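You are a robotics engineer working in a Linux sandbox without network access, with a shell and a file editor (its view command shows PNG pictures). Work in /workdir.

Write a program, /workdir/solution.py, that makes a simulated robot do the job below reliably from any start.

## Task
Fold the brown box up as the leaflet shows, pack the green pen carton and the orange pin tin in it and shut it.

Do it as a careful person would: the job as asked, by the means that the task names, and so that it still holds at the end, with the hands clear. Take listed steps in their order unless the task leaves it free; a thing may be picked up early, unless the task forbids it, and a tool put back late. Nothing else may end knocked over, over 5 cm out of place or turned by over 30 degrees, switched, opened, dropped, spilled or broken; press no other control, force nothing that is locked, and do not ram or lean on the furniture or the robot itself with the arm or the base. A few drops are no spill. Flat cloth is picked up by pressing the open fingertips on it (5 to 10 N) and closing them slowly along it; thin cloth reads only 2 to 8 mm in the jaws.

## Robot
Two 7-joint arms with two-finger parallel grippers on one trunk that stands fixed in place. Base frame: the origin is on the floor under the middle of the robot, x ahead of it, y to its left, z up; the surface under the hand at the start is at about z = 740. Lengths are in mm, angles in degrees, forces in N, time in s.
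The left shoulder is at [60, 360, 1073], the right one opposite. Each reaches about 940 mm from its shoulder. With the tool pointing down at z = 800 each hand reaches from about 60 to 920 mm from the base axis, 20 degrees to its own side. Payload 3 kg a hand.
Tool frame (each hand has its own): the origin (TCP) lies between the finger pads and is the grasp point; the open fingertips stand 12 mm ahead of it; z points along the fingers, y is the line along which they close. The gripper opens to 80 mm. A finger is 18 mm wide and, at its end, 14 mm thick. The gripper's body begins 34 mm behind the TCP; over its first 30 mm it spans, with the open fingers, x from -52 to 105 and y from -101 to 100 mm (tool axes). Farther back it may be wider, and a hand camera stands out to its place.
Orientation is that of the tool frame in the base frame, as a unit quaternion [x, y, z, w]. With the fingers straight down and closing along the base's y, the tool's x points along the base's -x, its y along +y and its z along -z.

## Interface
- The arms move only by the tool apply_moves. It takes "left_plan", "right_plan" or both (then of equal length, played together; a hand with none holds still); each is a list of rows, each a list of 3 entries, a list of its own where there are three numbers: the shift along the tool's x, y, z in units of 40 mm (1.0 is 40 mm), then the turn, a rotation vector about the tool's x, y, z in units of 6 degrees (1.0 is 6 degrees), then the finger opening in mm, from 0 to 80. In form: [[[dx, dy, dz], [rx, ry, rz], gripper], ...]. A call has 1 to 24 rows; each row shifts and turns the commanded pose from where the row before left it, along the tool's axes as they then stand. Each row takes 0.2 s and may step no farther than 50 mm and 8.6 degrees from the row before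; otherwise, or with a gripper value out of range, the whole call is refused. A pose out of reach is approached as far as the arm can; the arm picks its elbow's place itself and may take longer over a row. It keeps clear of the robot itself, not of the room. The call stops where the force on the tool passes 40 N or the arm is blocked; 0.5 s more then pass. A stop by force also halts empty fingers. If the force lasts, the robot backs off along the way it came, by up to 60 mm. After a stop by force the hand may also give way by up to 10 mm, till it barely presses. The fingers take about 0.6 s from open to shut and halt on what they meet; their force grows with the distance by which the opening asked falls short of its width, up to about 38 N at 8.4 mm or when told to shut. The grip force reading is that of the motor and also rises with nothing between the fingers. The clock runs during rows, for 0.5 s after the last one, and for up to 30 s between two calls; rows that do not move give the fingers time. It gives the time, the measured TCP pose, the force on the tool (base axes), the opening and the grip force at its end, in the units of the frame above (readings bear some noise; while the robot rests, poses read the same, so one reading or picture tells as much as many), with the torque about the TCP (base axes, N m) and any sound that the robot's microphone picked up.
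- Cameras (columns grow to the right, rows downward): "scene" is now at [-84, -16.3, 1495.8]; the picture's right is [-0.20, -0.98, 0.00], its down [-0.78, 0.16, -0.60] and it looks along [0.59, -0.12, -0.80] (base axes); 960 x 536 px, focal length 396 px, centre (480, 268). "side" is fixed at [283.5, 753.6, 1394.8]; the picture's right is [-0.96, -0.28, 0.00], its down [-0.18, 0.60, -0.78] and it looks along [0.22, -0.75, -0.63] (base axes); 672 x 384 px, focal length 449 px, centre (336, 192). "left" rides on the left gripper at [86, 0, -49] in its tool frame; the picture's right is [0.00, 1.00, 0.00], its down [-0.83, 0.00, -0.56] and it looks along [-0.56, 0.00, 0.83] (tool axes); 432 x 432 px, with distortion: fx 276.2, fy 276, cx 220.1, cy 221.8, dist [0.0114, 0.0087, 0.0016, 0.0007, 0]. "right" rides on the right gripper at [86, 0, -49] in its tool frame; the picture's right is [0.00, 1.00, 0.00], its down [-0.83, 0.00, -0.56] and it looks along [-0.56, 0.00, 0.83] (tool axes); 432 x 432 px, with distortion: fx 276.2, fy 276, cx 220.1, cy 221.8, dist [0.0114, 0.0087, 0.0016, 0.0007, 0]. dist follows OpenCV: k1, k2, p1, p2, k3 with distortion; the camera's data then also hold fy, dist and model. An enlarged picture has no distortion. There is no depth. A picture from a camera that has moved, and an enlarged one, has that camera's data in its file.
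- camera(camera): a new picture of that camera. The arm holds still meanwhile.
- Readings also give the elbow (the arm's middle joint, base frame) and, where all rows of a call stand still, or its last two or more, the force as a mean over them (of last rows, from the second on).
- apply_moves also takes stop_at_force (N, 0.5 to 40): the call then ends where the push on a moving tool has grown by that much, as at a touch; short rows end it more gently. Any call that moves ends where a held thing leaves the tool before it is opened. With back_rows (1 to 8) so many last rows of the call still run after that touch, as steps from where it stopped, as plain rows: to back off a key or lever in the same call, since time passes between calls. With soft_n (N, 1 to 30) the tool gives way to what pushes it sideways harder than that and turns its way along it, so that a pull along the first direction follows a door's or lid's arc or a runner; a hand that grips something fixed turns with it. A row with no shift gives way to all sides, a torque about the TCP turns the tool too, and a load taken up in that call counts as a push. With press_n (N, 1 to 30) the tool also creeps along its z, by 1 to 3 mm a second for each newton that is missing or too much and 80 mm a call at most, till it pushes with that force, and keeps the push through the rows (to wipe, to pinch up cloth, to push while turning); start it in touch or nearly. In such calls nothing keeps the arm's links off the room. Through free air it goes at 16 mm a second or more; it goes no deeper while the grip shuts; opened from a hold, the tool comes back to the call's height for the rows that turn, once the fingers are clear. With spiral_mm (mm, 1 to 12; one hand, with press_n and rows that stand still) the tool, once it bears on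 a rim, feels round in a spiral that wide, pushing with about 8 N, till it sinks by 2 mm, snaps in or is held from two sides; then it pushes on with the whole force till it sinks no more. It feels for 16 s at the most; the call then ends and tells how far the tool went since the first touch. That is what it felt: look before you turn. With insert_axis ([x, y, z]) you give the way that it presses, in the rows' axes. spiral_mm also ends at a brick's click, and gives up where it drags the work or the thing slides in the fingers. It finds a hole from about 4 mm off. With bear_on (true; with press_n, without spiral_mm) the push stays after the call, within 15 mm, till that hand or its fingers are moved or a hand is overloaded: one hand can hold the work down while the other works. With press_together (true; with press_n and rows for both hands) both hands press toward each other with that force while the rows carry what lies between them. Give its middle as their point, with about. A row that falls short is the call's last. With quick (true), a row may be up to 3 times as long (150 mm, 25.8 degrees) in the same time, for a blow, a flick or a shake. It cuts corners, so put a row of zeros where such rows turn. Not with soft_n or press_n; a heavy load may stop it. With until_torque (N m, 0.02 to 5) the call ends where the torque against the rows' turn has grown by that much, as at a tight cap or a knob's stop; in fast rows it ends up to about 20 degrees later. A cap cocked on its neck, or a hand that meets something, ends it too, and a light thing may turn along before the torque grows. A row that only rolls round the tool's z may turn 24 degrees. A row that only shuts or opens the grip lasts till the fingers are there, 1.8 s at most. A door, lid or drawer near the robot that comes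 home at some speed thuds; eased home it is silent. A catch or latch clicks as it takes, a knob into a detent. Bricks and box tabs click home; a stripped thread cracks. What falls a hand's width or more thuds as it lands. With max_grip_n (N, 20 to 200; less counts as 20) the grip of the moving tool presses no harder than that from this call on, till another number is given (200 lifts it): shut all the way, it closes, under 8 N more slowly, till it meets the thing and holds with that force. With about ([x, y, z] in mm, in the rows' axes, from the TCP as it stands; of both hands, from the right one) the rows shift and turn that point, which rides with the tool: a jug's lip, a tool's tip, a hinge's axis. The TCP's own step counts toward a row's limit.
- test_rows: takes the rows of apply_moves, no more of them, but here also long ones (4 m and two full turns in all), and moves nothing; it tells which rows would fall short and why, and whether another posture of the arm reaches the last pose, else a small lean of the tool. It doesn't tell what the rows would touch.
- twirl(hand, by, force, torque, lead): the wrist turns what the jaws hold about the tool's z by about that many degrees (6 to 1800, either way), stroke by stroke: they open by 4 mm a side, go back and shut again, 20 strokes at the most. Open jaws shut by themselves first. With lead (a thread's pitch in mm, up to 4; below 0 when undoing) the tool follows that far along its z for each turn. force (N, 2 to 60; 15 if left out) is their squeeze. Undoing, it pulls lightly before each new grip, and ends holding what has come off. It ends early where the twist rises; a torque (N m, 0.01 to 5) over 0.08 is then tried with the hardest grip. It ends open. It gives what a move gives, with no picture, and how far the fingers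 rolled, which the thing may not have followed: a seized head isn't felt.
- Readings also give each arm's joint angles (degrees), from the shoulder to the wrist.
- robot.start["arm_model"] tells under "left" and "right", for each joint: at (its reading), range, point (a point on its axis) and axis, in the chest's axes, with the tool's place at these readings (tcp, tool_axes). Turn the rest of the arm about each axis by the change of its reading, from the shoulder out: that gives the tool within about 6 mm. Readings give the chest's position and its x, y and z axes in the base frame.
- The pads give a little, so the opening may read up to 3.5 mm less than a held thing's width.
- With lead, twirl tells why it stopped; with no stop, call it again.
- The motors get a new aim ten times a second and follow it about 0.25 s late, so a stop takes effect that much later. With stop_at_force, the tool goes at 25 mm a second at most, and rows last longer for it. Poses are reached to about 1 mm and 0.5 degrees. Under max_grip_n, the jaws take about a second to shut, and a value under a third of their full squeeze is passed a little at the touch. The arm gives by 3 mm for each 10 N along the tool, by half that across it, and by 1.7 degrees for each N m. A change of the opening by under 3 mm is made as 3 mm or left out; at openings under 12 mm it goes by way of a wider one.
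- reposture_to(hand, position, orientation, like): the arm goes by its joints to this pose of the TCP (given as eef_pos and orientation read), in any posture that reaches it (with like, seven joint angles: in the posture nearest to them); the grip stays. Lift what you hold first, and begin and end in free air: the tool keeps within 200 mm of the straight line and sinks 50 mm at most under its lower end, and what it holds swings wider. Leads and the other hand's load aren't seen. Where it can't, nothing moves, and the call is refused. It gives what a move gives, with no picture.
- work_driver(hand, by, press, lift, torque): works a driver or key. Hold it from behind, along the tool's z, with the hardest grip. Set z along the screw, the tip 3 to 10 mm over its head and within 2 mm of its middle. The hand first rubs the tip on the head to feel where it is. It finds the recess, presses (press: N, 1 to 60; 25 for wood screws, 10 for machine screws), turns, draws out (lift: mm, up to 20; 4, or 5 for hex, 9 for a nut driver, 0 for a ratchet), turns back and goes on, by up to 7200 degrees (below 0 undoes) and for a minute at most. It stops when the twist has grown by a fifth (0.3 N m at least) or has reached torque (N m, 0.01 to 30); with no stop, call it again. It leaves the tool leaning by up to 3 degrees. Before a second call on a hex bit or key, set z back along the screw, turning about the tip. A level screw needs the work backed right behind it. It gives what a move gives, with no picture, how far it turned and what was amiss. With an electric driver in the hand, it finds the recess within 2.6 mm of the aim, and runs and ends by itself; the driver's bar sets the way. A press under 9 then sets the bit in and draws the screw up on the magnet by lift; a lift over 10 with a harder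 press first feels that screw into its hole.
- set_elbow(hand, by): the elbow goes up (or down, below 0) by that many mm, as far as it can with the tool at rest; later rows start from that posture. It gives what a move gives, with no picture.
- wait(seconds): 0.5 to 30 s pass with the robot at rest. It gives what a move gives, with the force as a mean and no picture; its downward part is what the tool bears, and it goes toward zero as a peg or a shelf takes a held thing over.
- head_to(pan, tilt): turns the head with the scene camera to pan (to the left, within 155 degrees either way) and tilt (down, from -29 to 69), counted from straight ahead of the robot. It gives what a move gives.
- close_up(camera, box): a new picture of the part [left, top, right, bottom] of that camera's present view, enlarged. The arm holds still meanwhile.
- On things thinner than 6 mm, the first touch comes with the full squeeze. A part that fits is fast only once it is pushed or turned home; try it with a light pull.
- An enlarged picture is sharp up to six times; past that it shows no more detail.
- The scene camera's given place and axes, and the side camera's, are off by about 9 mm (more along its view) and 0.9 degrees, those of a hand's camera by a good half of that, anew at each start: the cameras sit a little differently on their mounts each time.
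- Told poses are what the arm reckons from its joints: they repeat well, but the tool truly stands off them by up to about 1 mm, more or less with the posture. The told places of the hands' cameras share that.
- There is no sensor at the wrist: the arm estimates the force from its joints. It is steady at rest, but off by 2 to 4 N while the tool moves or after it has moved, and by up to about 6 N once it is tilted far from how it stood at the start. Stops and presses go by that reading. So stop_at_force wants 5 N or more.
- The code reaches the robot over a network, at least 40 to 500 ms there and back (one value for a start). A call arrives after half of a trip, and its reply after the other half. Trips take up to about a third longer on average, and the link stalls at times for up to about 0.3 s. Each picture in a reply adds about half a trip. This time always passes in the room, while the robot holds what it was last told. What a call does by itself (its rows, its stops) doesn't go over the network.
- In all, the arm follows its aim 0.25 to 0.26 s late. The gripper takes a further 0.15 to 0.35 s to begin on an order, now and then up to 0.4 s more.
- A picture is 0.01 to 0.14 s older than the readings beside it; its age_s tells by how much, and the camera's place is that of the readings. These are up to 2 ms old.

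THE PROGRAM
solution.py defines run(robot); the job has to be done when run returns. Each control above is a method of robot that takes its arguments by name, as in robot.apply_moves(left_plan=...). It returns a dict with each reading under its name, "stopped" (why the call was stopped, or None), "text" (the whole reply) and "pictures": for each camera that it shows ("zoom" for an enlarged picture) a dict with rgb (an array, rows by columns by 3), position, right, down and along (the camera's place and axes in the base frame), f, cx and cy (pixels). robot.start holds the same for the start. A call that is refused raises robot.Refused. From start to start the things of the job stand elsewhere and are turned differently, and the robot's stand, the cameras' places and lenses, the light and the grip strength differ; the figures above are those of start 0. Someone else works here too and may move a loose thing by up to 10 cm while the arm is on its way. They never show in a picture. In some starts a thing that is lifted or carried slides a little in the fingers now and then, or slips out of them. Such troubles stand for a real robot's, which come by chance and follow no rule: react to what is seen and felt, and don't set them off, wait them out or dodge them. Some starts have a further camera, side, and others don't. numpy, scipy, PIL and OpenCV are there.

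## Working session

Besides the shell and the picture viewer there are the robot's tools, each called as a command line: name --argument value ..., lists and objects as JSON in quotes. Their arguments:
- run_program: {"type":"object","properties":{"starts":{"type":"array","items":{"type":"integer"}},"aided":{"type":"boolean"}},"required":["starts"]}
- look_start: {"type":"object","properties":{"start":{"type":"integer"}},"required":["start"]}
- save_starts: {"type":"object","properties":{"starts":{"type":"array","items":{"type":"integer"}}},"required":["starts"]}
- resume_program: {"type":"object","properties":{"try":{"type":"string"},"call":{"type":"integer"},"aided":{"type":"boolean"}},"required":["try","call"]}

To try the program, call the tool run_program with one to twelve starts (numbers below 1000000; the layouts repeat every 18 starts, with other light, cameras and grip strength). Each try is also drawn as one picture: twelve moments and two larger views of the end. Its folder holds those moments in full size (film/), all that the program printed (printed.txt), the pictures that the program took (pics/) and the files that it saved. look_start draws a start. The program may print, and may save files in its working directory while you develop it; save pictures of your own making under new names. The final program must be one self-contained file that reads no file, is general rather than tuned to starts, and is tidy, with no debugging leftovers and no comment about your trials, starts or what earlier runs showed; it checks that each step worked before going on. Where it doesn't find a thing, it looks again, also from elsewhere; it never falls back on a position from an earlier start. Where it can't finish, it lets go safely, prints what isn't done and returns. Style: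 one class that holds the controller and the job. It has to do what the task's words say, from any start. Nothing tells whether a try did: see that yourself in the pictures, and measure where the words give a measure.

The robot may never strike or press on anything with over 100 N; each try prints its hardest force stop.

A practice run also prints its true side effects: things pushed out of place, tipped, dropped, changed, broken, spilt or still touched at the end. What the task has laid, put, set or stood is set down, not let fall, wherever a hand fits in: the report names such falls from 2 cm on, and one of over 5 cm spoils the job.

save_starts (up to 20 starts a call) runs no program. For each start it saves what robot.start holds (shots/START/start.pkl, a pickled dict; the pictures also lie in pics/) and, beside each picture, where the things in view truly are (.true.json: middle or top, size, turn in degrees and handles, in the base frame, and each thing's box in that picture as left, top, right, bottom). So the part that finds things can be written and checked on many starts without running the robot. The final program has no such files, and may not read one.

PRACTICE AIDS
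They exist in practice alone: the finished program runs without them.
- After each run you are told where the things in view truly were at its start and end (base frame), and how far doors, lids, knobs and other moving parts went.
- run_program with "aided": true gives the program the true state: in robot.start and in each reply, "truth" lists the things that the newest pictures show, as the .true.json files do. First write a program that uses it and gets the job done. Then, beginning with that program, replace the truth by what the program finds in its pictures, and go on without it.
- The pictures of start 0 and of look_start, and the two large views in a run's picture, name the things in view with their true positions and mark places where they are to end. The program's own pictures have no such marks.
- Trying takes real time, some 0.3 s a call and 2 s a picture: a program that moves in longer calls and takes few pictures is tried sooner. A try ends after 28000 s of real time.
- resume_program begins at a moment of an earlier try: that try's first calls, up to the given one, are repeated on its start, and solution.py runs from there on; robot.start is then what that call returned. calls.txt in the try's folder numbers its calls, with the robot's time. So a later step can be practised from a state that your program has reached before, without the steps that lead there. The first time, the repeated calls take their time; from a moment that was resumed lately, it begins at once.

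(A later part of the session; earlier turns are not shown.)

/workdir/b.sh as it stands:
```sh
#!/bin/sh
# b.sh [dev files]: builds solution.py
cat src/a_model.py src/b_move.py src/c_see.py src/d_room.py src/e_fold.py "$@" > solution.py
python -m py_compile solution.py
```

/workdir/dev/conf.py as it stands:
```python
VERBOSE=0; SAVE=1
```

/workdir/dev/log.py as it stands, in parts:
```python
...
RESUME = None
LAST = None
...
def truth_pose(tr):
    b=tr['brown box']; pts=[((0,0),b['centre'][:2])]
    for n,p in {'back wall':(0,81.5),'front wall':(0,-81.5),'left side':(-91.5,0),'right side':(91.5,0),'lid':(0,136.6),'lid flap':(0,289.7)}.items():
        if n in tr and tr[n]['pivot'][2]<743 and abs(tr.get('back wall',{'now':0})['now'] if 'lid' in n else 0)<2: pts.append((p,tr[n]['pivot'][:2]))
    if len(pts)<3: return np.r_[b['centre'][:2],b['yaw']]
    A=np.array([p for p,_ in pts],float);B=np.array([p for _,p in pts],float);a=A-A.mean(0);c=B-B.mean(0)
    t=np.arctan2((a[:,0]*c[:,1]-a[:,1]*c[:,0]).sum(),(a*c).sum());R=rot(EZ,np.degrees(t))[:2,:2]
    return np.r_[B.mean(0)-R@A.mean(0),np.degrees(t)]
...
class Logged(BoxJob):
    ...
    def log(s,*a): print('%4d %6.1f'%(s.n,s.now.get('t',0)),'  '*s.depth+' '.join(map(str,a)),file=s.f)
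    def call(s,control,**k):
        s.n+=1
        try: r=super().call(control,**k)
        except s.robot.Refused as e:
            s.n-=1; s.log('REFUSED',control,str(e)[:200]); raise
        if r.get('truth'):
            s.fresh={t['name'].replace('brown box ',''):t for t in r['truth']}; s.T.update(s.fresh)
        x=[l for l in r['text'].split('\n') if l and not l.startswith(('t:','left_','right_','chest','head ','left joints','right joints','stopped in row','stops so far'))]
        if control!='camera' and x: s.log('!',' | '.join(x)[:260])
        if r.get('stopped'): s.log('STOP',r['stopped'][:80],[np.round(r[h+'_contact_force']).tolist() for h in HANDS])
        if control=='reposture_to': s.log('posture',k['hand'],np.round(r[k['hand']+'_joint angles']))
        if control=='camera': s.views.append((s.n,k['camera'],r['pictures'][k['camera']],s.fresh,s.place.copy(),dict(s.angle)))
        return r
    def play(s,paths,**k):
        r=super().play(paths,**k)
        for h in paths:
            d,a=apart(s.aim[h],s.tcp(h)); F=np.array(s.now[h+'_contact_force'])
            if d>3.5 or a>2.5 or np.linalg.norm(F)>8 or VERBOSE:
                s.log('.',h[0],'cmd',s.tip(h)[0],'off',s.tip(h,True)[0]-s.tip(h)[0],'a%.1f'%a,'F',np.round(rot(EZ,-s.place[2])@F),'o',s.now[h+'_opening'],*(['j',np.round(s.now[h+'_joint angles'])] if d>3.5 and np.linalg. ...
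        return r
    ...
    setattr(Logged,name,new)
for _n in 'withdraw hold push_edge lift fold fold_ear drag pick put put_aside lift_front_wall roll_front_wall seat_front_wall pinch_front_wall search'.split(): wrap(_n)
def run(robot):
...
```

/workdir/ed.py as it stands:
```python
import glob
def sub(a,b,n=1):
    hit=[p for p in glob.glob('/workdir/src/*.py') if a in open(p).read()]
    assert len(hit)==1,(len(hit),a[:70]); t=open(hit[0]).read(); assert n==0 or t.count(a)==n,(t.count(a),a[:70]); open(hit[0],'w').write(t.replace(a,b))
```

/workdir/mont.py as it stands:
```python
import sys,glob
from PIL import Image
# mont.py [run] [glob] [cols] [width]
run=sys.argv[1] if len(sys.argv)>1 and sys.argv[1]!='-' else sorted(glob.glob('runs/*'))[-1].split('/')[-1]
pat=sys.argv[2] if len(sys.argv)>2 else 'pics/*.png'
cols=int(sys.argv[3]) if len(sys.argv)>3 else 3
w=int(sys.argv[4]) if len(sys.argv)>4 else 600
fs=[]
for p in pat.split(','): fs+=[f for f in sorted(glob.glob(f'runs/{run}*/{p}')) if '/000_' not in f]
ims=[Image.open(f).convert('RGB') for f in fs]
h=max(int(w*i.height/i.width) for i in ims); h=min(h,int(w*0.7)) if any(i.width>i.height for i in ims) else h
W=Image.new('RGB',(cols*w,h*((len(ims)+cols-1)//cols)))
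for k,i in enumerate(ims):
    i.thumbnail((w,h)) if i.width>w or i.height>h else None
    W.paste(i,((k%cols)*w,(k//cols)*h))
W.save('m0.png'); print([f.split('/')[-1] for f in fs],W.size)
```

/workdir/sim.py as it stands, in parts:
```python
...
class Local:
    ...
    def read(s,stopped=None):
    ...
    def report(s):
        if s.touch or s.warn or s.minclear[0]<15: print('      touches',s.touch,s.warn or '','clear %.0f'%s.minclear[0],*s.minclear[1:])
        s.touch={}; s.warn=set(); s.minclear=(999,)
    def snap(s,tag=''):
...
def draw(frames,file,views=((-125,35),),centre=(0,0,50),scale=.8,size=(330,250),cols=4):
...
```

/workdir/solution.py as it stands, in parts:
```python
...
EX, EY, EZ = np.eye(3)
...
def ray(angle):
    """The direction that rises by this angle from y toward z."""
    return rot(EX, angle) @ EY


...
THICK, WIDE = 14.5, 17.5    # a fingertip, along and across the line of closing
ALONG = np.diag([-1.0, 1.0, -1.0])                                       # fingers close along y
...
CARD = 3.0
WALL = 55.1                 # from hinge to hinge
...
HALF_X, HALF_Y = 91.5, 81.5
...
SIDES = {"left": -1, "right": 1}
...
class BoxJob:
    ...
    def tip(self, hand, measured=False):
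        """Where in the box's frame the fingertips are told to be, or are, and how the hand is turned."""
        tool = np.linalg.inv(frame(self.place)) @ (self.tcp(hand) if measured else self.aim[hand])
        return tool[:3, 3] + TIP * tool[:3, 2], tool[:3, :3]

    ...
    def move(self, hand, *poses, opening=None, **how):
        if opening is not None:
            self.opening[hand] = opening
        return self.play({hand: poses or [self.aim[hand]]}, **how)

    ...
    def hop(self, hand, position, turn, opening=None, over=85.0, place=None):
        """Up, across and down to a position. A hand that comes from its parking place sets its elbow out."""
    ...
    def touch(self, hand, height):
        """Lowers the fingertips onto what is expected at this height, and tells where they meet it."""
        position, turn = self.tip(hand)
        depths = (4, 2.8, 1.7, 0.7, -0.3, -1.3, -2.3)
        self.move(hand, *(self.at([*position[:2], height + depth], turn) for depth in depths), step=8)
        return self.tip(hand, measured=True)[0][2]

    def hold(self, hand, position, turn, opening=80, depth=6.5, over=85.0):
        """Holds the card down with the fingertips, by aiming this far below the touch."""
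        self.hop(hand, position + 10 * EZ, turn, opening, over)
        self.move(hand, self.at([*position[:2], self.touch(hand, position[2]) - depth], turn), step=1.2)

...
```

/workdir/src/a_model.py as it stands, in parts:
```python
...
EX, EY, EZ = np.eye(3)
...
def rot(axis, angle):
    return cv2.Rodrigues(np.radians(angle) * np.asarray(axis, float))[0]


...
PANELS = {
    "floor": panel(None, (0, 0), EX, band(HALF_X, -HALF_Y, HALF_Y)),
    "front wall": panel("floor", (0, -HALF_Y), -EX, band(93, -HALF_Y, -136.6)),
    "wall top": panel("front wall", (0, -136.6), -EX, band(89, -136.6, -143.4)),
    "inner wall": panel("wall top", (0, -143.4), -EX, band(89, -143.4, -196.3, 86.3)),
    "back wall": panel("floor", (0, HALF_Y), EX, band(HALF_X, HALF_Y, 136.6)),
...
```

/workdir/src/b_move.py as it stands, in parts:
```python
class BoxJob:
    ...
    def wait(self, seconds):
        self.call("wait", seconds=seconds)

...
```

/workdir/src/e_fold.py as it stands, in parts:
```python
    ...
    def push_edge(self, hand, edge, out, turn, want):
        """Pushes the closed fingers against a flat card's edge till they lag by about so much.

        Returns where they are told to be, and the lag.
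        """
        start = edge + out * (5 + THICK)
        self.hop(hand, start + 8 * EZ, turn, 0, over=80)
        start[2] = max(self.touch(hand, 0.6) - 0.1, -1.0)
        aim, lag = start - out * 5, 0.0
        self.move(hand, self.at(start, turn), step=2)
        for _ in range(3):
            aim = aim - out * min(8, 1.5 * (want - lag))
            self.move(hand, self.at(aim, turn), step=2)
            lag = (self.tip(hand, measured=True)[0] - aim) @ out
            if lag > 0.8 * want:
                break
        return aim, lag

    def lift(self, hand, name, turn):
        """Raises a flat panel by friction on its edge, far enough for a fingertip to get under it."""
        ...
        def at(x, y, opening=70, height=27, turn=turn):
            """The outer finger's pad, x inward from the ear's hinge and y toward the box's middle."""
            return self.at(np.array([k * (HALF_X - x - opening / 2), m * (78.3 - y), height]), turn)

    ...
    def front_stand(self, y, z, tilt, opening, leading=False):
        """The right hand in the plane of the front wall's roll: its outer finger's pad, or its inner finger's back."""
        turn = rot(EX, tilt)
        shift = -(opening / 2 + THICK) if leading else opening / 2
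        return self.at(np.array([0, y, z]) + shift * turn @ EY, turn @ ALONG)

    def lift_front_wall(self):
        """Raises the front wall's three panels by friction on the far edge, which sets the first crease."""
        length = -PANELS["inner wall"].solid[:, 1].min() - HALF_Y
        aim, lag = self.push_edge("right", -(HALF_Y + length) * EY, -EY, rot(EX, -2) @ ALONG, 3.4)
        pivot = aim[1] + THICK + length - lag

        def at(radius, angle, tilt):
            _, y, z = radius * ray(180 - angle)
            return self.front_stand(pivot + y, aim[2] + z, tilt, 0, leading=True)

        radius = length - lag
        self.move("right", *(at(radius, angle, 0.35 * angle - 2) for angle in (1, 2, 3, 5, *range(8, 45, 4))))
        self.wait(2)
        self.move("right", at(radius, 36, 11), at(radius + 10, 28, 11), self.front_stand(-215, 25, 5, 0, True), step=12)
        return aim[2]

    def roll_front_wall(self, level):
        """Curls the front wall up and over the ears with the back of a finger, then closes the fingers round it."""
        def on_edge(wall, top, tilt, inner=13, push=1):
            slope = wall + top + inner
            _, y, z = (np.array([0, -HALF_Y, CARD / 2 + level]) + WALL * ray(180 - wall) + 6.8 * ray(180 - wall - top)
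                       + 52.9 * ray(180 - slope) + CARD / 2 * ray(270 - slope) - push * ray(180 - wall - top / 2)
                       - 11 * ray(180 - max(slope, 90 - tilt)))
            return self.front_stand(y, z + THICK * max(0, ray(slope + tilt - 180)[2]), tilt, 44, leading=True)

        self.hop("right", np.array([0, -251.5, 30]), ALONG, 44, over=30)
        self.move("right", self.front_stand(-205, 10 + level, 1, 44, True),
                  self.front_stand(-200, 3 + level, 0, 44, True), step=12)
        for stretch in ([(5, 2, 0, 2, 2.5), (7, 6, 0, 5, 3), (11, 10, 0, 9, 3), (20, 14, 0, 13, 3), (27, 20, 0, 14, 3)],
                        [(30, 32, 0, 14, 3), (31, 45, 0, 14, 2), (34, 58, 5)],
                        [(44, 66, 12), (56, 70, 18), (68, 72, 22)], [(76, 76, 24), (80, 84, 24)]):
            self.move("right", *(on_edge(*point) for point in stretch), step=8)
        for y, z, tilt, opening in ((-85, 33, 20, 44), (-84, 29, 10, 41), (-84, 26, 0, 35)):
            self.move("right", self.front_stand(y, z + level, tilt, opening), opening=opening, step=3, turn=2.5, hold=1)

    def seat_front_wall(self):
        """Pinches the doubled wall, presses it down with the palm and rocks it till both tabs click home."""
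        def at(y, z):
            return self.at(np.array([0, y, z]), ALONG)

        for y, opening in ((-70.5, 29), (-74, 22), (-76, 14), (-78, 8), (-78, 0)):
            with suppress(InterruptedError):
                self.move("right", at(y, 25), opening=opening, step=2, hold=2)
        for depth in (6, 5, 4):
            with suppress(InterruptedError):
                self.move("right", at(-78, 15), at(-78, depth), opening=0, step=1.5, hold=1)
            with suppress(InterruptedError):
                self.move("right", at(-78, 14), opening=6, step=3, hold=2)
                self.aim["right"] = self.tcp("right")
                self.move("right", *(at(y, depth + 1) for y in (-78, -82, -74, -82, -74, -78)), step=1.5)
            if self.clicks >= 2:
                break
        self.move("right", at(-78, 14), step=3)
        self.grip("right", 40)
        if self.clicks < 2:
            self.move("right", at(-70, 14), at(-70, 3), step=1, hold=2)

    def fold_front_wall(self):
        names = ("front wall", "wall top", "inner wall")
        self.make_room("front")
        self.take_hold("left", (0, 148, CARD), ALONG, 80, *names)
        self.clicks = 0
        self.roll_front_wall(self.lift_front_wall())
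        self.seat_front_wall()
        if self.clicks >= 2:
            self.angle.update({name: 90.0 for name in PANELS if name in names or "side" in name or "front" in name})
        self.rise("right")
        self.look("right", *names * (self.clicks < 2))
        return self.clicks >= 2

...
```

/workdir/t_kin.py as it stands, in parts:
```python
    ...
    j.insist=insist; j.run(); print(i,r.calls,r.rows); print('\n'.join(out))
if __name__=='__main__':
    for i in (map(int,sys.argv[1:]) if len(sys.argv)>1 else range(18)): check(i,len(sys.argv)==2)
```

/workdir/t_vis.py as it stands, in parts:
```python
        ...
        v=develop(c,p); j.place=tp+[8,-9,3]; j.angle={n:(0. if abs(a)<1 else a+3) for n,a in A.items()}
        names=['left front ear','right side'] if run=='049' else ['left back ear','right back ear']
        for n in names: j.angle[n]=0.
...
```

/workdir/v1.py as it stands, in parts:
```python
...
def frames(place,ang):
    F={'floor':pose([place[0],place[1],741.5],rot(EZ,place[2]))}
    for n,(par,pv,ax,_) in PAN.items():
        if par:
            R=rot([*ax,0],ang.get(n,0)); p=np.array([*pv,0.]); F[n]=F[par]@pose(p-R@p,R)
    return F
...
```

```bash
cd /workdir && grep -n "curl" -B22 -A16 runs/034_start9/solution.py | cut -c1-230 | tail -70; python mont.py 052 'pics/*right*.png' 6 215; ls runs/052_start9/pics | tr '\n' ' '
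```

```text
230-    def ear(s,h,k,m,R,z=17):
231-        # x inward from the ear's hinge, y toward the tray's middle; pad: place of the outer finger's pad
232-        at=lambda pad,y,g,R=R,z=27:s.P([k*(91.5-pad-g/2),m*(78.3-y),z],R)
233-        Rt=rot(EY,3*k)@R
234-        s.hop(h,[k*(91.5+26-35),m*(78.3+42),z],Rt,70)
235-        s.go(**{h:[at(x,y,70,Rt,z) for x,y in[(0,-42),(18,-42),(34,-34),(42,-20),(42,-10)]]},step=10); s.mark('ear half')
236-        s.go(**{h:[at(x,y,70) for x,y in[(20,-40),(0,-74),(-42,-74),(-42,-30),(-38,0),(-36,12)]]},step=14); s.mark('ear round')
237-        s.go(**{h:at(-12,20,36)},grip={h:36},step=4); s.go(**{h:at(-2,24,19)},grip={h:19},step=4); s.call('wait',seconds=4); s.mark('ear over')
238-        s.go(**{h:at(-3,24,40)},grip={h:40},step=7); s.go(**{h:at(-4,24,70)},grip={h:70},step=8); s.go(**{h:[at(-12,24,70),at(-12,24,70,z=80)]},step=25); s.sync()
239-    def front_ears(s):
240-        s.hold('left',0,148,ALONG)
241-        for k in(-1,1): s.ear('right',k,-1,ACROSS['right']); s.mark('ear')
242-
243-    def front_wall(s):
244-        s.hop('right',[0,-200,90],ALONG,0)
245-        s.lift('right',[0,-141],-EY,55.3,ALONG,14.5,top=52,name='inner wall'); s.sync()
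246-    def roll(s,X=0):
247-        def lead(y,z,t,g):
248-            R=rot(EX,t); return s.P(np.array([X,y,z])-R@EY*(g/2+14.5),R@ALONG)
249-        def cage(y,z,t,g):
250-            R=rot(EX,t); return s.P(np.array([X,y,z])+R@EY*g/2,R@ALONG)
251-        s.hop('right',[X,-201-14.5,3],ALONG,0,z=30)
252:        s.go(right=[lead(*p,0) for p in[(-193,3,0),(-190,9,0),(-183,22,6),(-170,38,14),(-152,52,22),(-135,62,24)]],step=8); s.mark('curl')
253-        s.go(right=[cage(-165,44,24,42),cage(-120,42,24,42)],grip={'right':42},step=6); s.mark('caged')
254-        s.go(right=[cage(-100,42,24,42),cage(-85,44,24,42)],step=5); s.mark('wall up')
255-        for y,z,t,g in[(-84,36,20,42),(-84,28,13,38),(-84,23,6,29),(-84,22,0,20),(-84,22,0,11),(-84,15,0,11),(-84,11,0,11),(-84,8,0,11),(-84,8,0,0)]:
256-            s.go(right=cage(y,z,t,max(g,10)),grip={'right':g},step=3,turn=2,hold=2); s.mark('g %d'%g); s.hand('right',s.B)
257-        s.go(grip={'right':24},hold=3); s.hop('right',[X,-79,85],ALONG,24); s.mark('rolled')
258-def run(robot):
259-    s=Job(robot); s.sync(); s.roll()
260-    s.hop('left',[0,250,150],ALONG,80); s.hop('right',[-30,-70,130],ALONG,80); s.call('camera',camera='right'); s.show()
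['021_right.png', '023_right.png', '027_right.png', '036_right.png', '050_right.png', '053_right.png', '067_right.png', '077_right.png', '088_right.png', '100_right.png', '111_right.png', '121_right.png', '129_right.png', '140_right.png', '150_right.png', '161_right.png', '171_right.png', '179_right.png', '187_right.png', '195_right.png', '205_right.png', '213_right.png', '220_right.png', '235_right.png', '249_right.png', '256_right.png', '307_right.png', '315_right.png', '322_right.png', '329_right.png'] (1290, 1075)
000_left.json 000_left.png 000_right.json 000_right.png 000_scene.json 000_scene.png 000_side.json 000_side.png 003_scene.json 003_scene.png 008_left.json 008_left.png 010_left.json 010_left.png 014_left.json 014_left.png 021_right.json 021_right.png 023_right.json 023_right.png 027_right.json 027_right.png 031_scene.json 031_scene.png 036_right.json 036_right.png 050_right.json 050_right.png 053_right.json 053_right.png 067_right.json 067_right.png 077_right.json 077_right.png 088_right.json 088_right.png 100_right.json 100_right.png 111_right.json 111_right.png 121_right.json 121_right.png 129_right.json 129_right.png 140_right.json 140_right.png 150_right.json 150_right.png 161_right.json 161_right.png 171_right.json 171_right.png 179_right.json 179_right.png 187_right.json 187_right.png 195_right.json 195_right.png 205_right.json 205_right.png 213_right.json 213_right.png 220_right.json 220_right.png 235_right.json 235_right.png 249_right.json 249_right.png 256_right.json 256_right.png 307_right.json 307_right.png 311_scene.json 311_scene.png 315_right.json 315_right.png 318_scene.json 318_scene.png 322_right.json 322_right.png 325_scene.json 325_scene.png 329_right.json 329_right.png 
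```

```bash
cd /workdir && python mont.py 052 'pics/036_right.png,pics/067_right.png,pics/179_right.png,pics/256_right.png,pics/307_right.png,pics/329_right.png' 3 432
```

```text
['036_right.png', '067_right.png', '179_right.png', '256_right.png', '307_right.png', '329_right.png'] (1296, 864)
```

View /workdir/m0.png

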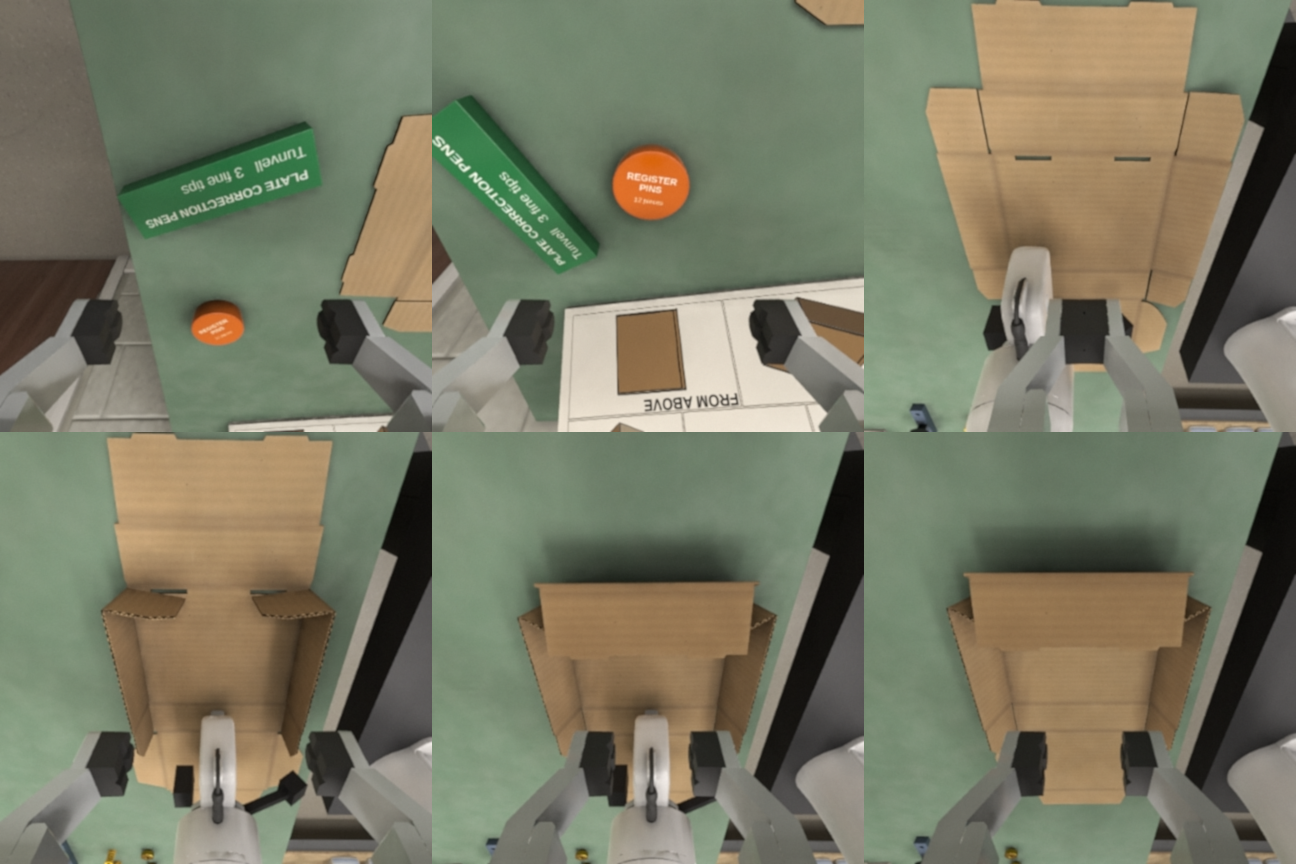

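```bash
cd /workdir && python - <<'E'
from ed import sub
sub('''        start = edge + out * (5 + THICK)
        self.hop(hand, start + 8 * EZ, turn, 0, over=80)
        start[2] = max(self.touch(hand, 0.6) - 0.1, -1.0)
        aim, lag = start - out * 5, 0.0
        self.move(hand, self.at(start, turn), step=2)
        for _ in range(3):
''','''        rim = edge + out * (THICK - 8)
        self.hop(hand, rim + 12 * EZ, turn, 0, over=80)
        level = max(self.touch(hand, CARD + 0.5) - CARD, -1.0) * EZ
        aim, lag = rim + out * 8 + level, 0.0
        self.move(hand, *(self.at(point, turn) for point in (rim + level + 7 * EZ, aim + out * 5 + 6 * EZ)), step=5)
        self.move(hand, self.at(aim + out * 5, turn), step=2)
        for _ in range(3):
''')
t=open('src/e_fold.py').read()
a=t.index('    def lift_front_wall(self):'); b=t.index('    def roll_front_wall')
t=t[:a]+t[b:]
a=t.index('    def roll_front_wall'); b=t.index('    def seat_front_wall')
t=t[:a]+'''    def roll_front_wall(self):
        """Curls the front wall up and over the ears with the back of a finger, then closes the fingers round it."""
        def on_edge(wall, top, inner, tilt, push=2):
            slope = wall + top + inner
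            _, y, z = (np.array([0, -HALF_Y, CARD / 2]) + WALL * ray(180 - wall) + 6.8 * ray(180 - wall - top)
                       + (52.9 - push) * ray(180 - slope) + CARD / 2 * ray(270 - slope)
                       - 11 * ray(180 - max(slope, 90 - tilt)))
            return self.front_stand(y, z + THICK * max(0, ray(slope + tilt - 180)[2]), tilt, 44, leading=True)

        self.hop("right", np.array([0, -245, 12]), ALONG, 44, over=30)
        self.move("right", self.front_stand(-200, 3, 0, 44, True), step=12)
        for stretch in ([(0, 0, 17, 0), (2, 2, 25, 0), (4, 4, 35, 0), (7, 7, 47, 3), (10, 9, 58, 7)],
                        [(25, 10, 64, 11), (44, 10, 68, 15), (56, 10, 71, 18), (68, 10, 73, 22)],
                        [(76, 10, 78, 24), (80, 10, 86, 24)]):
            self.move("right", *(on_edge(*point) for point in stretch), step=8)
        for y, z, tilt, opening in ((-85, 33, 20, 44), (-84, 29, 10, 41), (-84, 26, 0, 35)):
            self.move("right", self.front_stand(y, z, tilt, opening), opening=opening, step=3, turn=2.5, hold=1)

'''+t[b:]
t=t.replace("self.roll_front_wall(self.lift_front_wall())",'self.lift("right", "inner wall", ALONG)\n        self.roll_front_wall()')
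open('src/e_fold.py','w').write(t)
t=open('dev/log.py').read()
t=t.replace(' lift_front_wall roll',' roll').replace("""        for h in paths:
            d,a""","""        if s.fresh and 'brown box' in s.fresh:
            cur={n:t['now'] for n,t in s.fresh.items() if n in s.angle}; last=s.__dict__.setdefault('lastang',{})
            ch={n:a for n,a in cur.items() if abs(a-last.get(n,0))>2.5}; last.update(ch); b=s.fresh['brown box']; bp=np.r_[b['centre'][:2],b['yaw'],b['tilt']]
            moved=np.abs(bp-s.__dict__.get('lastpos',bp*0)).max()>1.5
            if moved: s.lastpos=bp
            if ch or moved: s.log('~',' '.join('%s=%.0f'%(short(n),a) for n,a in sorted(ch.items())),bp if moved else '')
        for h in paths:
            d,a""")
open('dev/log.py','w').write(t)
E
./b.sh; cat > t_loc.py <<'E'
import sys,numpy as np
import sim
exec(open('solution.py').read())
np.set_printoptions(precision=1,suppress=True,linewidth=200)
def short(n): return ''.join(w[0] for w in n.split()).upper()
class L(BoxJob):
    quiet=False
    def ang(s): return {t['name'][10:]:t['now'] for t in s.now['truth'] if 'now' in t}
    def play(s,paths,**k):
        try: return super().play(paths,**k)
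        finally:
            a=s.ang(); last=s.__dict__.setdefault('last',{}); ch={n:v for n,v in a.items() if abs(v-last.get(n,0))>2.5}; last.update(ch); h=list(paths)[-1]
            if not s.quiet:
                print('%5.1f'%s.now['t'],h[0],s.tip(h)[0],np.round(s.now[h+'_contact_force']),' '.join('%s=%.0f'%(short(n),v) for n,v in ch.items()),s.now['text']); s.robot.snap(); s.robot.report()
    def sync(s):
        b=s.now['truth'][0]; s.place=np.array([*b['centre'][:2],b['yaw']],float); s.angle.update(s.ang())
    def look(s,*a): s.sync()
def front(side=83,ear=97,err=(0,0,0),quiet=False,**k):
    r=sim.Local(500,80,0,angles={**{f'{x} side':side for x in SIDES},**{f'{x} front ear':ear for x in SIDES}},kin=False,**k); j=L(r); j.working={'left','right'}; j.quiet=True; j.sync()
    j.hold('left',np.array([0,148,CARD]),ALONG); j.quiet=quiet; j.place=j.place+err
    try:
        j.lift('right','inner wall',ALONG); j.roll_front_wall(); a=j.ang(); print(side,ear,err,k,[round(a[n]) for n in('front wall','wall top','inner wall','left front ear','left side')],end=' '); j.seat_front_wall()
    except InterruptedError: print('stop')
    a=j.ang(); print(j.clicks,[round(a[n]) for n in('front wall','wall top','inner wall','left front ear','left side')]); return r
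if __name__=='__main__':
    r=front(); sim.draw(r.frames[4:24],'m0.png',views=((180,0),),centre=(0,-110,55),scale=1.3,size=(300,200),cols=4)
E
time python t_loc.py
```

```text
  8.1 r [   0.  -202.8   12. ] [ 0. -0.  0.]  
 10.2 r [   0.  -202.8    1.2] [ 0. -0.  4.]  
 11.9 r [   0.  -215.8    5.6] [-0.  0.  0.]  
 13.2 r [   0.  -215.8   -0.4] [-0.  0.  2.]  
 15.3 r [   0.  -202.9   -0.4] [  0. -15.   2.]  
 18.8 r [   0.  -191.6   32.5] [  0. -16.   7.] WT=15 IW=18 
 20.5 r [   0.  -215.9   37.5] [-0.  0.  0.] WT=1 IW=2 
 21.6 r [   0. -245.   12.] [-0. -0.  0.]  
 22.7 r [   0.  -236.5    3. ] [-0. -0.  0.]  
 25.4 r [   0.  -190.    47.2] [ 0. -6.  6.] WT=23 IW=47 
 28.9 r [   0.  -103.2   66.2] [-0. -0.  0.] WT=8 IW=19 
 30.2 r [  0.  -84.7  57. ] [-0. -0.  0.]  
 32.9 r [  0.  -64.3  40.5] [-0.  0. -0.]  
 34.6 r [  0.  -63.8  32.6] [-0.  0. -0.]  
 36.3 r [  0.  -66.5  26. ] [-0. -0. -0.]  
83 97 (0, 0, 0) {} [0, 8, 19, 94, 81]  38.0 r [  0.  -70.5  25. ] [-0.  0. -0.]  
 39.5 r [  0. -74.  25.] [-0.  0. -0.]  
 40.8 r [  0. -76.  25.] [-0.  0.  0.]  
 42.1 r [  0. -78.  25.] [-0.  0. -0.]  
 43.4 r [  0. -78.  25.] [-0. -0. -0.]  
 46.9 r [  0. -78.   6.] [-0. -0. -0.]  
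 48.6 r [  0. -78.  14.] [-0. -0. -0.]  
 55.8 r [  0. -78.   7.] [-0.  0. -0.]  
 59.3 r [  0. -78.   5.] [-0. -0. -0.]  
 61.0 r [  0. -78.  14.] [-0.  0. -0.]  
 68.4 r [  0. -78.   6.] [-0.  0. -0.]  
 72.1 r [  0. -78.   4.] [-0. -0. -0.]  
 74.0 r [  0. -78.  14.] [-0.  0. -0.]  
 81.4 r [  0. -78.   5.] [-0.  0. -0.]  
 82.7 r [  0. -78.  14.] [-0.  0. -0.]  
 84.4 r [  0. -78.  14.] [-0.  0. -0.]  
 89.3 r [  0. -70.   3.] [-0. -0.  0.]  
0 [0, 8, 19, 94, 81]
real	0m27.830s
user	0m27.536s
sys	0m0.140s
```

```bash
cd /workdir && python - <<'E'
from ed import sub
sub('''([(0, 0, 17, 0), (2, 2, 25, 0), (4, 4, 35, 0), (7, 7, 47, 3), (10, 9, 58, 7)],
                        [(25, 10, 64, 11), (44, 10, 68, 15), (56, 10, 71, 18), (68, 10, 73, 22)],
                        [(76, 10, 78, 24), (80, 10, 86, 24)]):''','''([(0, 0, 17, 0), (8, 5, 24, 0), (19, 7, 30, 0), (28, 7, 38, 0)],
                        [(36, 7, 50, 5), (46, 7, 62, 12)], [(57, 7, 71, 18), (68, 8, 76, 22)],
                        [(76, 8, 81, 24), (80, 8, 89, 24)]):''')
sub("- 11 * ray(180 - max(slope, 90 - tilt)))","- 14 * ray(180 - max(slope, 90 - tilt)))")
E
cat > dev/conf.py <<'E'
VERBOSE=0; SAVE=1; RESUME='/workdir/runs/052_start9/state5.pkl'; LAST=6
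E
./b.sh dev/log.py; grep -n "==== 5" runs/052_start9/log.txt; sed -n 208,213p runs/052_start9/calls.txt
```

```text
116: 210  410.2 ==== 5 rolling the front wall over them
147: 254  503.6 ==== 5 rolling the front wall over them
208 408.8 s apply_moves
209 410.2 s apply_moves
210 410.5 s camera
211 412.9 s apply_moves
212 414.5 s apply_moves
213 415.9 s apply_moves
```

resume_program --try "052_start9" --call 210 --aided true

```text
start 9: the program ran to its end; ended at 717 s after 144 calls; force stops 3, the hardest at 47 N; side effects: none; picture: runs/053_start9/film.png
truly, at the start (base frame, mm): brown box middle [372.0, 118.0, 741.0], turned 0.0 degrees; green pen carton middle [333.0, -199.0, 749.0], turned -70.0 degrees; brown box inside top [372.0, 120.0, 743.0], turned 0.0 degrees; orange pin tin middle [494.0, -201.0, 749.0], turned 127.0 degrees; brown box right back ear middle [491.0, 226.0, 741.0], turned to 0.0 degrees (shut 90.0, open 0.0); brown box right lid wing middle [480.0, 335.0, 741.0], turned to 0.0 degrees (shut 90.0, open 0.0); brown box right side middle [491.0, 119.0, 741.0], turned to 0.0 degrees (shut 90.0, open 0.0); brown box back wall middle [372.0, 228.0, 741.0], turned to -0.0 degrees (shut 90.0, open 0.0); brown box lid middle [371.0, 332.0, 741.0], turned to 0.0 degrees (shut 90.0, open 0.0); brown box inner wall middle [372.0, -52.0, 741.0], turned to -0.0 degrees (shut 90.0, open 0.0); brown box right front ear middle [491.0, 11.0, 741.0], turned to -0.0 degrees (shut 90.0, open 0.0); brown box wall top middle [372.0, -22.0, 741.0], turned to -0.0 degrees (shut 90.0, open 0.0); brown box front wall middle [372.0, 9.0, 741.0], turned to -0.0 degrees (shut 90.0, open 0.0); brown box lid flap middle [371.0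, 431.0, 741.0], turned to 0.0 degrees (shut 90.0, open 0.0); box leaflet middle [820.0, 38.0, 873.0], turned -81.0 degrees; brown box left back ear middle [253.0, 226.0, 741.0], turned to 0.0 degrees (shut 90.0, open 0.0)
truly, at the end (base frame, mm): brown box middle [380.0, 122.0, 742.0], turned 1.0 degrees; green pen carton middle [625.0, -194.0, 749.0], turned -150.0 degrees; brown box inside top [380.0, 124.0, 743.0], turned 1.0 degrees; orange pin tin middle [610.0, -97.0, 749.0], turned 82.0 degrees; brown box lid flap middle [377.0, 435.0, 742.0], turned to 0.0 degrees (shut 90.0, open 0.0); thumb nut middle [530.0, 650.0, 747.0], turned 90.0 degrees; brown box lid middle [378.0, 336.0, 741.0], turned to 0.0 degrees (shut 90.0, open 0.0); brown box right lid wing middle [486.0, 340.0, 742.0], turned to 0.2 degrees (shut 90.0, open 0.0); die spring middle [610.0, 650.0, 752.0], turned 90.0 degrees; brown box left lid wing middle [270.0, 338.0, 742.0], turned to 0.2 degrees (shut 90.0, open 0.0); brown box right back ear middle [476.0, 231.0, 769.0], turned to -4.1 degrees (shut 90.0, open 0.0); brown box left back ear middle [284.0, 229.0, 769.0], turned to -0.4 degrees (shut 90.0, open 0.0); brown box back wall middle [379.0, 232.0, 741.0], turned to -0.0 degrees (shut 90.0, open 0.0); press bar middle [710.0, 650.0, 760.0], turned -94.0 degrees
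truly, parts that move: brown box right back ear turns from 90 (shut) to 0 (open) degrees: 0 at the start, -16.6 to 0.1 on the way, -4.1 at the end; brown box right lid wing turns from 90 (shut) to 0 (open) degrees: 0 at the start, 0 to 0.2 on the way, 0.2 at the end; brown box right side turns from 90 (shut) to 0 (open) degrees: 0 at the start, 0 to 142.3 on the way, 83.2 at the end; brown box back wall turns from 90 (shut) to 0 (open) degrees: -0 at the start, -0 to 2.2 on the way, -0 at the end; brown box lid turns from 90 (shut) to 0 (open) degrees: 0 at the start, 0 to 0 on the way, 0 at the end; brown box inner wall turns from 90 (shut) to 0 (open) degrees: -0 at the start, -0 to 21 on the way, 8.7 at the end; brown box right front ear turns from 90 (shut) to 0 (open) degrees: -0 at the start, -16.6 to 162.6 on the way, 95.3 at the end; brown box wall top turns from 90 (shut) to 0 (open) degrees: -0 at the start, -0 to 75.1 on the way, 40.5 at the end
Stopped: rolling the front wall over them failed. Not done: rolling the front wall over them.
calls 354 t 716.4
```

```bash
cd /workdir; cut -c1-190 runs/053_start9/log.txt | head -90
```

```text
 210  410.6 ==== 5 rolling the front wall over them
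 210  410.6 route [373. 116.  -0.] F44 [ 430. -110.    0.] BE86 LF86 LLW31 RLW36 L85
 211  412.8 ~ LFE=96 LS=82 RBE=-4 RFE=95 RS=83 [376. 114.   0.   0.]
 211  412.8 > hold left [  0. 148.   3.] 80
 214  417.8   . l cmd [  0.  148.    0.7] off [-0.8  0.8  2.2] a0.1 F [-2.  2. 11.] o 80.0
 215  419.4   . l cmd [  0.  148.   -3.6] off [-0.9  0.8  6.3] a0.2 F [-4.  3. 24.] o 80.0
 217  420.7 match right True est [376.3 114.6   0.3] LS=83 LFE=96 RS=84 RFE=99 | err [0.5 0.9 0.2] RBE=-4 RFE=95
 217  420.7 > lift right inner wall
 217  420.7   > push_edge right [   0.  -196.3    0. ] [ 0. -1.  0.] 5.3
 219  426.9     . r cmd [   0.  -202.8    1.2] off [-0.6  0.6  1.1] a0.3 F [-0. -3.  8.] o 0.0
 221  430.7     . r cmd [   0.  -215.8   -0.7] off [0.2 0.5 0.9] a0.3 F [-2.  1.  8.] o 0.0
 222  432.8     . r cmd [   0.  -202.8   -0.7] off [ 1.1 -6.4  0.9] a0.8 F [  0. -19.  14.] o 0.0
 222  432.8     = (array([   0. , -202.9,   -0.7]), np.float64(6.369142302723247))
 223  436.4   ~ IW=16 WT=14 [376. 116.   0.   0.]
 223  436.4   . r cmd [  -0.  -191.7   31.7] off [ 0.9 -7.3 -2. ] a0.8 F [ -1. -20.   8.] o 0.0
 224  438.1   ~ IW=2 WT=1 
 224  438.1 > roll_front_wall
 227  443.7   ~ IW=6 WT=13 
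 233  455.4 > seat_front_wall
 257  516.9 match right True est [377.1 115.9   0.3] WT=17 LS=82 LFE=96 RS=84 RFE=99 | err [0.3 1.2 0.2] RBE=-4 RFE=95
 257  516.9 => False est [377.1 115.9   0.3] WT=17 LS=82 LFE=96 RS=84 RFE=99 | err [0.3 1.2 0.2] RBE=-4 RFE=95
 257  516.9 ==== 5 rolling the front wall over them
 257  516.9 route [377. 116.   0.] F46 [ 430. -110.    0.] BE86 LF86 LLW31 RLW36 L85
 258  519.6 > hold left [  0. 148.   3.] 80
 259  521.1   ~  [377. 114.   0.   0.]
 261  524.7   . l cmd [  0.  148.    0.7] off [0.1 0.8 2.1] a0.3 F [ 1.  1. 11.] o 80.0
 262  526.3   . l cmd [  0.  148.   -3.7] off [0.1 0.8 6.3] a0.2 F [-1.  2. 25.] o 80.0
 264  527.6 match right True est [376.7 115.7   0.3] WT=17 LS=82 LFE=96 RS=84 RFE=100 | err [-0.   1.3  0.1] RBE=-4 RFE=95
 264  527.6 > lift right inner wall
 264  527.6   > push_edge right [   0.  -196.3    0. ] [ 0. -1.  0.] 5.3
 265  531.6     ~ WT=7 
 266  533.7     ~ FW=-3 IW=-0 WT=2 
 267  535.5     ~ IW=5 WT=10 
 269  539.0     . r cmd [  -0.  -202.9   -0.5] off [-0.5 -4.1  0.7] a0.2 F [ -1. -12.   6.] o 0.0
 270  540.0     . r cmd [  -0.  -201.    -0.5] off [-0.6 -5.1  0.8] a0.2 F [  0. -14.   5.] o 0.0
 270  540.0     = (array([   0. , -201. ,   -0.5]), np.float64(5.109633966730456))
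 271  543.5   ~ FW=-0 IW=19 WT=33 
 272  546.0   ~ IW=8 WT=15 
 272  546.0 > roll_front_wall
 275  551.5   ~ FW=14 IW=21 WT=38 [377. 115.   0.   2.]
 276  553.5   ~ FW=38 WT=54 
 277  555.4   ~ FW=62 WT=64 [377. 115.   0.   0.]
 278  556.7   ~ FW=74 WT=71 
 279  559.6   ~ FW=91 LFE=122 LS=90 RFE=114 RS=89 WT=75 
 279  559.6   . r cmd [ -0.  -64.3  40.5] off [-0.4 -1.8  7.4] a1.1 F [ -5. -10.  21.] o 43.0
 280  561.2   STOP stopped in row 5 (right hand): the force on the tool passed its limit at 47 N (t [[0.0, 2.0, 3.0], [1.0, -0.0, 6.0]]
 280  561.2   interrupted: stopped in row 5 (right hand): the force on the tool passed its limit 
 280  561.2 > withdraw
 281  564.2   ~ IW=16 LFE=105 LS=85 RFE=102 RS=86 WT=70 
 282  566.0   ~ FW=52 IW=8 LFE=96 LS=82 RFE=95 WT=41 
 282  566.0   . r cmd [  0.8 -79.6 112.5] off [-0.6  0.  -4.7] a0.8 F [-2.  1.  1.] o 56.0 j [ 50.  13.   2. 142.  30.  16.  23.]
 285  571.5   ~ RS=83 [378. 117.   0.   0.]
 287  575.1   . r cmd [  0.8 -79.6 200. ] off [-0.5  1.5 -5.3] a0.9 F [-0. -0.  0.] o 56.0 j [ 51.   0.  -0. 142.  19.  28.  34.]
 288  578.7 ==== 5 rolling the front wall over them
 288  578.7 route [377. 116.   0.] F45 [ 430. -110.    0.] BE86 LF86 LLW31 RLW36 L85
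 288  578.7 > hold left [  0. 148.   3.] 80
 290  585.9   posture left [-112.   46.  122.  163.  -46.   56.   51.]
 293  591.5   . l cmd [ -0.  148.   -3.7] off [-0.  -0.1  6.3] a0.2 F [-1.  2. 22.] o 80.0
 295  600.1 posture right [-35.  36.  88. 133. -45.  56.  -8.]
 297  601.3 match right True est [378.6 110.7   0.6] FW=59 WT=39 LS=83 LFE=96 RS=84 RFE=100 | err [ 0.3 -7.4  0.1] RBE=-4 IW=8 FW=50
 297  601.3 > lift right inner wall
 297  601.3   > push_edge right [   0.  -196.3    0. ] [ 0. -1.  0.] 5.3
 299  607.5     ~ FW=55 
 300  609.2     ~ FW=50 
 302  612.7     ~ FW=55 
 302  612.7     . r cmd [  -0.  -202.9   -1. ] off [-0.4 -0.7  1.4] a0.2 F [-2. -4.  7.] o 0.0
 303  614.2     ~ FW=62 
 303  614.2     . r cmd [   0.  -195.9   -1. ] off [-0.7 -1.5  1.4] a0.2 F [-1. -8. 11.] o 0.0
 304  615.5     ~ FW=67 WT=43 
 304  615.5     . r cmd [   0.  -190.2   -1. ] off [-0.9 -1.5  1.7] a0.8 F [-0. -8.  9.] o 0.0
 304  615.5     = (array([   0. , -190.2,   -1. ]), np.float64(1.496163135198259))
 305  619.1   ~ FW=78 
 306  620.8   ~ FW=50 WT=40 
 306  620.8 > roll_front_wall
 311  630.3   ~ FW=68 IW=12 WT=58 
 312  631.6   ~ FW=80 WT=65 
 313  634.3   STOP stopped in row 10 (right hand): the force on the tool passed its limit at 44 N ( [[2.0, 2.0, 2.0], [0.0, 1.0, 5.0]]
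 313  634.3   interrupted: stopped in row 10 (right hand): the force on the tool passed its limit
 313  634.3 > withdraw
 314  636.7   ~ FW=92 LFE=102 RFE=104 WT=60 [380. 121.   1.   0.]
 315  638.4   ~ FW=52 IW=9 LFE=96 RFE=95 WT=40 
 321  651.3 ==== 5 rolling the front wall over them
 321  651.3 route [379. 111.   1.] F48 [ 430. -110.    0.] BE86 LF86 LLW31 RLW36 L85
 321  651.3 > hold left [  0. 148.   3.] 80
 323  655.2   posture left [-112.   44.  123.  163.  -45.   55.   51.]
 325  659.3   . l cmd [ -0.  148.    0.7] off [0.2 0.9 2.2] a0.2 F [-0.  2.  8.] o 79.8
 326  660.8   . l cmd [ -0.  148.   -3.6] off [0.1 0.9 6.3] a0.1 F [-2.  4. 26.] o 79.8
 328  665.3 posture right [-36.  36.  89. 133. -45.  55.  -9.]
 330  666.4 match right True est [380.  111.4   0.7] FW=62 WT=45 LS=83 LFE=96 RS=84 RFE=100 | err [ 0.4 -9.3  0.1] RBE=-4 IW=9 WT=40 FW=52
 330  666.4 > lift right inner wall
```

```bash
cd /workdir && python - <<'E'
from ed import sub
sub("level = max(self.touch(hand, CARD + 0.5) - CARD, -1.0) * EZ","level = max(self.touch(hand, CARD) - 2.1, -1.0) * EZ")
E
./b.sh; cat > t_fw.py <<'E'
from t_loc import *
class M(L):
    P=dict(want=4.5,hold=3)
    def on_wall(s,wall,inner,radius,tilt,opening,top=8,push=0):
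        slope=wall+top+inner
        _,y,z=(np.array([0,-HALF_Y,CARD/2])+WALL*ray(180-wall)+6.8*ray(180-wall-top)+radius*ray(180-slope)+(CARD/2-push)*ray(270-slope))
        return s.front_stand(y,z+THICK*max(0,ray(slope+tilt-180)[2]),tilt,opening,leading=True)
    def crease(s):
        part=PANELS['inner wall']
        aim,lag=s.push_edge('right',part.hinge+part.out*part.length,-EY,rot(EX,-2)@ALONG,s.P['want'])
        def at(angle,tilt,lap,lag=lag):
            _,y,z=(part.length-lag)*ray(180-angle)-lap*ray(90+tilt)
            return s.front_stand(pivot+y,aim[2]+z,tilt,0,True)
        pivot=aim[1]+THICK+part.length-lag
        s.move('right',*(at(a,t,0) for a,t in((1.5,-2),(3,-2),(5,-1),(8,0),(12,2),(16,4),(20,7),(24,10),(28,14))))
        s.move('right',*(at(a,t,d) for a,t,d in((32,18,1),(37,22,3),(43,25,5),(50,25,7),(60,25,10))),step=5)
        s.move('right',*(s.on_wall(0,a,r,25,0) for a,r in((65,40),(80,36),(95,30),(105,22))),step=5)
        s.wait(s.P['hold'])
    def up(s):
        s.move('right',*(s.on_wall(w,a,r,25,0) for w,a,r in((8,95,20),(20,82,18),(35,72,18))),step=5)
        s.move('right',*(s.on_wall(w,a,r,25,0) for w,a,r in((50,68,18),(65,66,18),(80,64,18))),step=5)
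        s.wait(2)
        s.move('right',*(s.on_wall(w,a,r,25,0) for w,a,r in((60,60,18),(40,55,18),(25,55,25))),step=10)
    def cage(s):
        s.move('right',s.on_wall(25,55,25,24,44),opening=44)
        s.move('right',*(s.on_wall(w,a,r,24,44) for w,a,r in((45,60,18),(65,64,18),(84,66,18))),step=6)
        s.move('right',*(s.on_wall(w,a,r,24,44) for w,a,r in((87,68,30),(87,75,42),(87,85,48))),step=6)
        for y,z,tilt,opening in ((-85,33,20,44),(-84,29,10,41),(-84,26,0,35)):
            s.move("right",s.front_stand(y,z,tilt,opening),opening=opening,step=3,turn=2.5,hold=1)
def trial(side=83,ear=97,err=(0,0,0),quiet=False,seat=False,P={},**k):
    r=sim.Local(500,80,0,angles={**{f'{x} side':side for x in SIDES},**{f'{x} front ear':ear for x in SIDES}},kin=False,**k); j=M(r); j.P={**j.P,**P}; j.working={'left','right'}; j.quiet=True; j.sync()
    j.hold('left',np.array([0,148,CARD]),ALONG); j.quiet=quiet; j.place=j.place+err; o=[]
    def note(): a=j.ang(); o.append([round(a[n]) for n in('front wall','wall top','inner wall','left front ear','left side')])
    try:
        for f in (j.crease,j.up,j.cage)+((j.seat_front_wall,) if seat else ()): f(); note()
    except InterruptedError: o.append('stop')
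    print(side,ear,err,k,P,*o,j.clicks); return r
if __name__=='__main__':
    r=trial(); sim.draw(r.frames[4:24],'m0.png',views=((180,0),),centre=(0,-110,55),scale=1.3,size=(300,200),cols=4)
E
time python t_fw.py
```

```text
  8.1 r [   0.  -202.8   12. ] [ 0. -0.  0.]  
 10.2 r [   0.  -202.8    0.7] [-0. -0.  7.]  
 11.9 r [   0.  -215.8    7.1] [-0.  0.  0.]  
 13.2 r [   0.  -215.8    1.1] [-0. -0.  0.]  
 15.1 r [   0.  -204.1    1.1] [  0. -12.   0.]  
 17.6 r [   0.  -198.    20.2] [ -0. -13.   3.] WT=12 IW=12 
 19.7 r [   0.  -174.4   27.6] [ -0. -25.  23.] WT=6 IW=41 
 21.2 r [   0.  -168.    45.5] [-0. -0.  0.] WT=1 IW=25 stopped: force
83 97 (0, 0, 0) {} {} stop 0
real	0m9.764s
user	0m9.789s
sys	0m0.068s
```

View /workdir/m0.png

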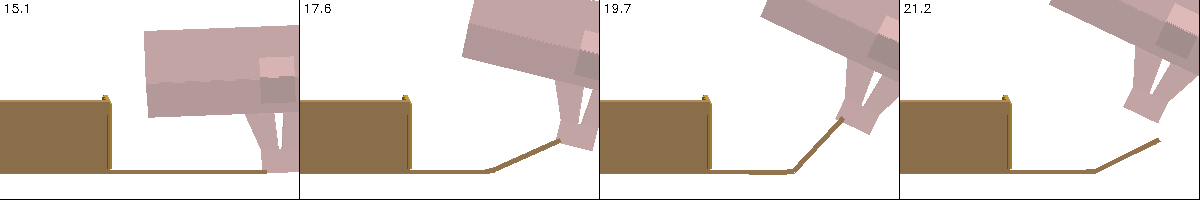

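```bash
cd /workdir && python - <<'E'
t=open('t_fw.py').read()
a=t.index("        s.move('right',*(at(a,t,0)"); b=t.index("        s.wait(s.P['hold'])")
t=t[:a]+'''        s.move('right',*(at(a,-2,0) for a in(1.5,3,5,*range(8,41,4))))
        s.move('right',*(at(a,-2,0) for a in range(45,76,5)))
        s.move('right',*(at(a,-2,0) for a in range(70,44,-5)),at(40,0,0,-6),at(20,15,0,-12),at(20,25,0,-4),step=8)
        s.move('right',*(s.on_wall(0,a,r,25,0) for a,r in((35,44),(50,43),(65,41),(80,36),(95,30),(105,22))),step=5)
'''+t[b:]
open('t_fw.py','w').write(t)
E
time python t_fw.py
```

```text
  8.1 r [   0.  -202.8   12. ] [ 0. -0.  0.]  
 10.2 r [   0.  -202.8    0.7] [-0. -0.  7.]  
 11.9 r [   0.  -215.8    7.1] [-0.  0.  0.]  
 13.2 r [   0.  -215.8    1.1] [-0. -0.  0.]  
 15.1 r [   0.  -204.1    1.1] [  0. -12.   0.]  
 18.2 r [   0.  -192.8   32.6] [ -0. -13.   5.] WT=16 IW=18 
 20.3 r [   0.  -168.3   48.1] [ 0. -0. -0.] WT=1 IW=2 
 23.8 r [   0.  -208.    14.4] [ 0. -0.  0.]  
 28.3 r [   0.  -149.3   17.2] [ 0. -0.  0.]  
 33.8 r [   0.  -138.5   48.6] [ 0. -0. -0.]  
 36.9 r [  0.  -89.3  66.2] [ 0. -0. -0.]  
 41.2 r [   0.  -152.7   47.3] [0. 0. 0.]  
 42.1 r [   0.  -172.9   38.6] [0. 0. 0.]  
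 45.4 r [   0.  -104.2   56.9] [ 0. -0. -0.]  
 47.7 r [  0.  -69.1  55.9] [ 0. -0.  0.]  
 49.8 r [  0.  -64.3  40.5] [ 0.  0. -0.]  
 51.5 r [  0.  -63.8  32.6] [ 0.  0. -0.]  
 53.2 r [  0.  -66.5  26. ] [ 0. -0. -0.]  
83 97 (0, 0, 0) {} {} [0, 1, 2, 94, 81] [0, 1, 2, 94, 81] [0, 1, 2, 94, 81] 0
real	0m17.546s
user	0m17.664s
sys	0m0.068s
```

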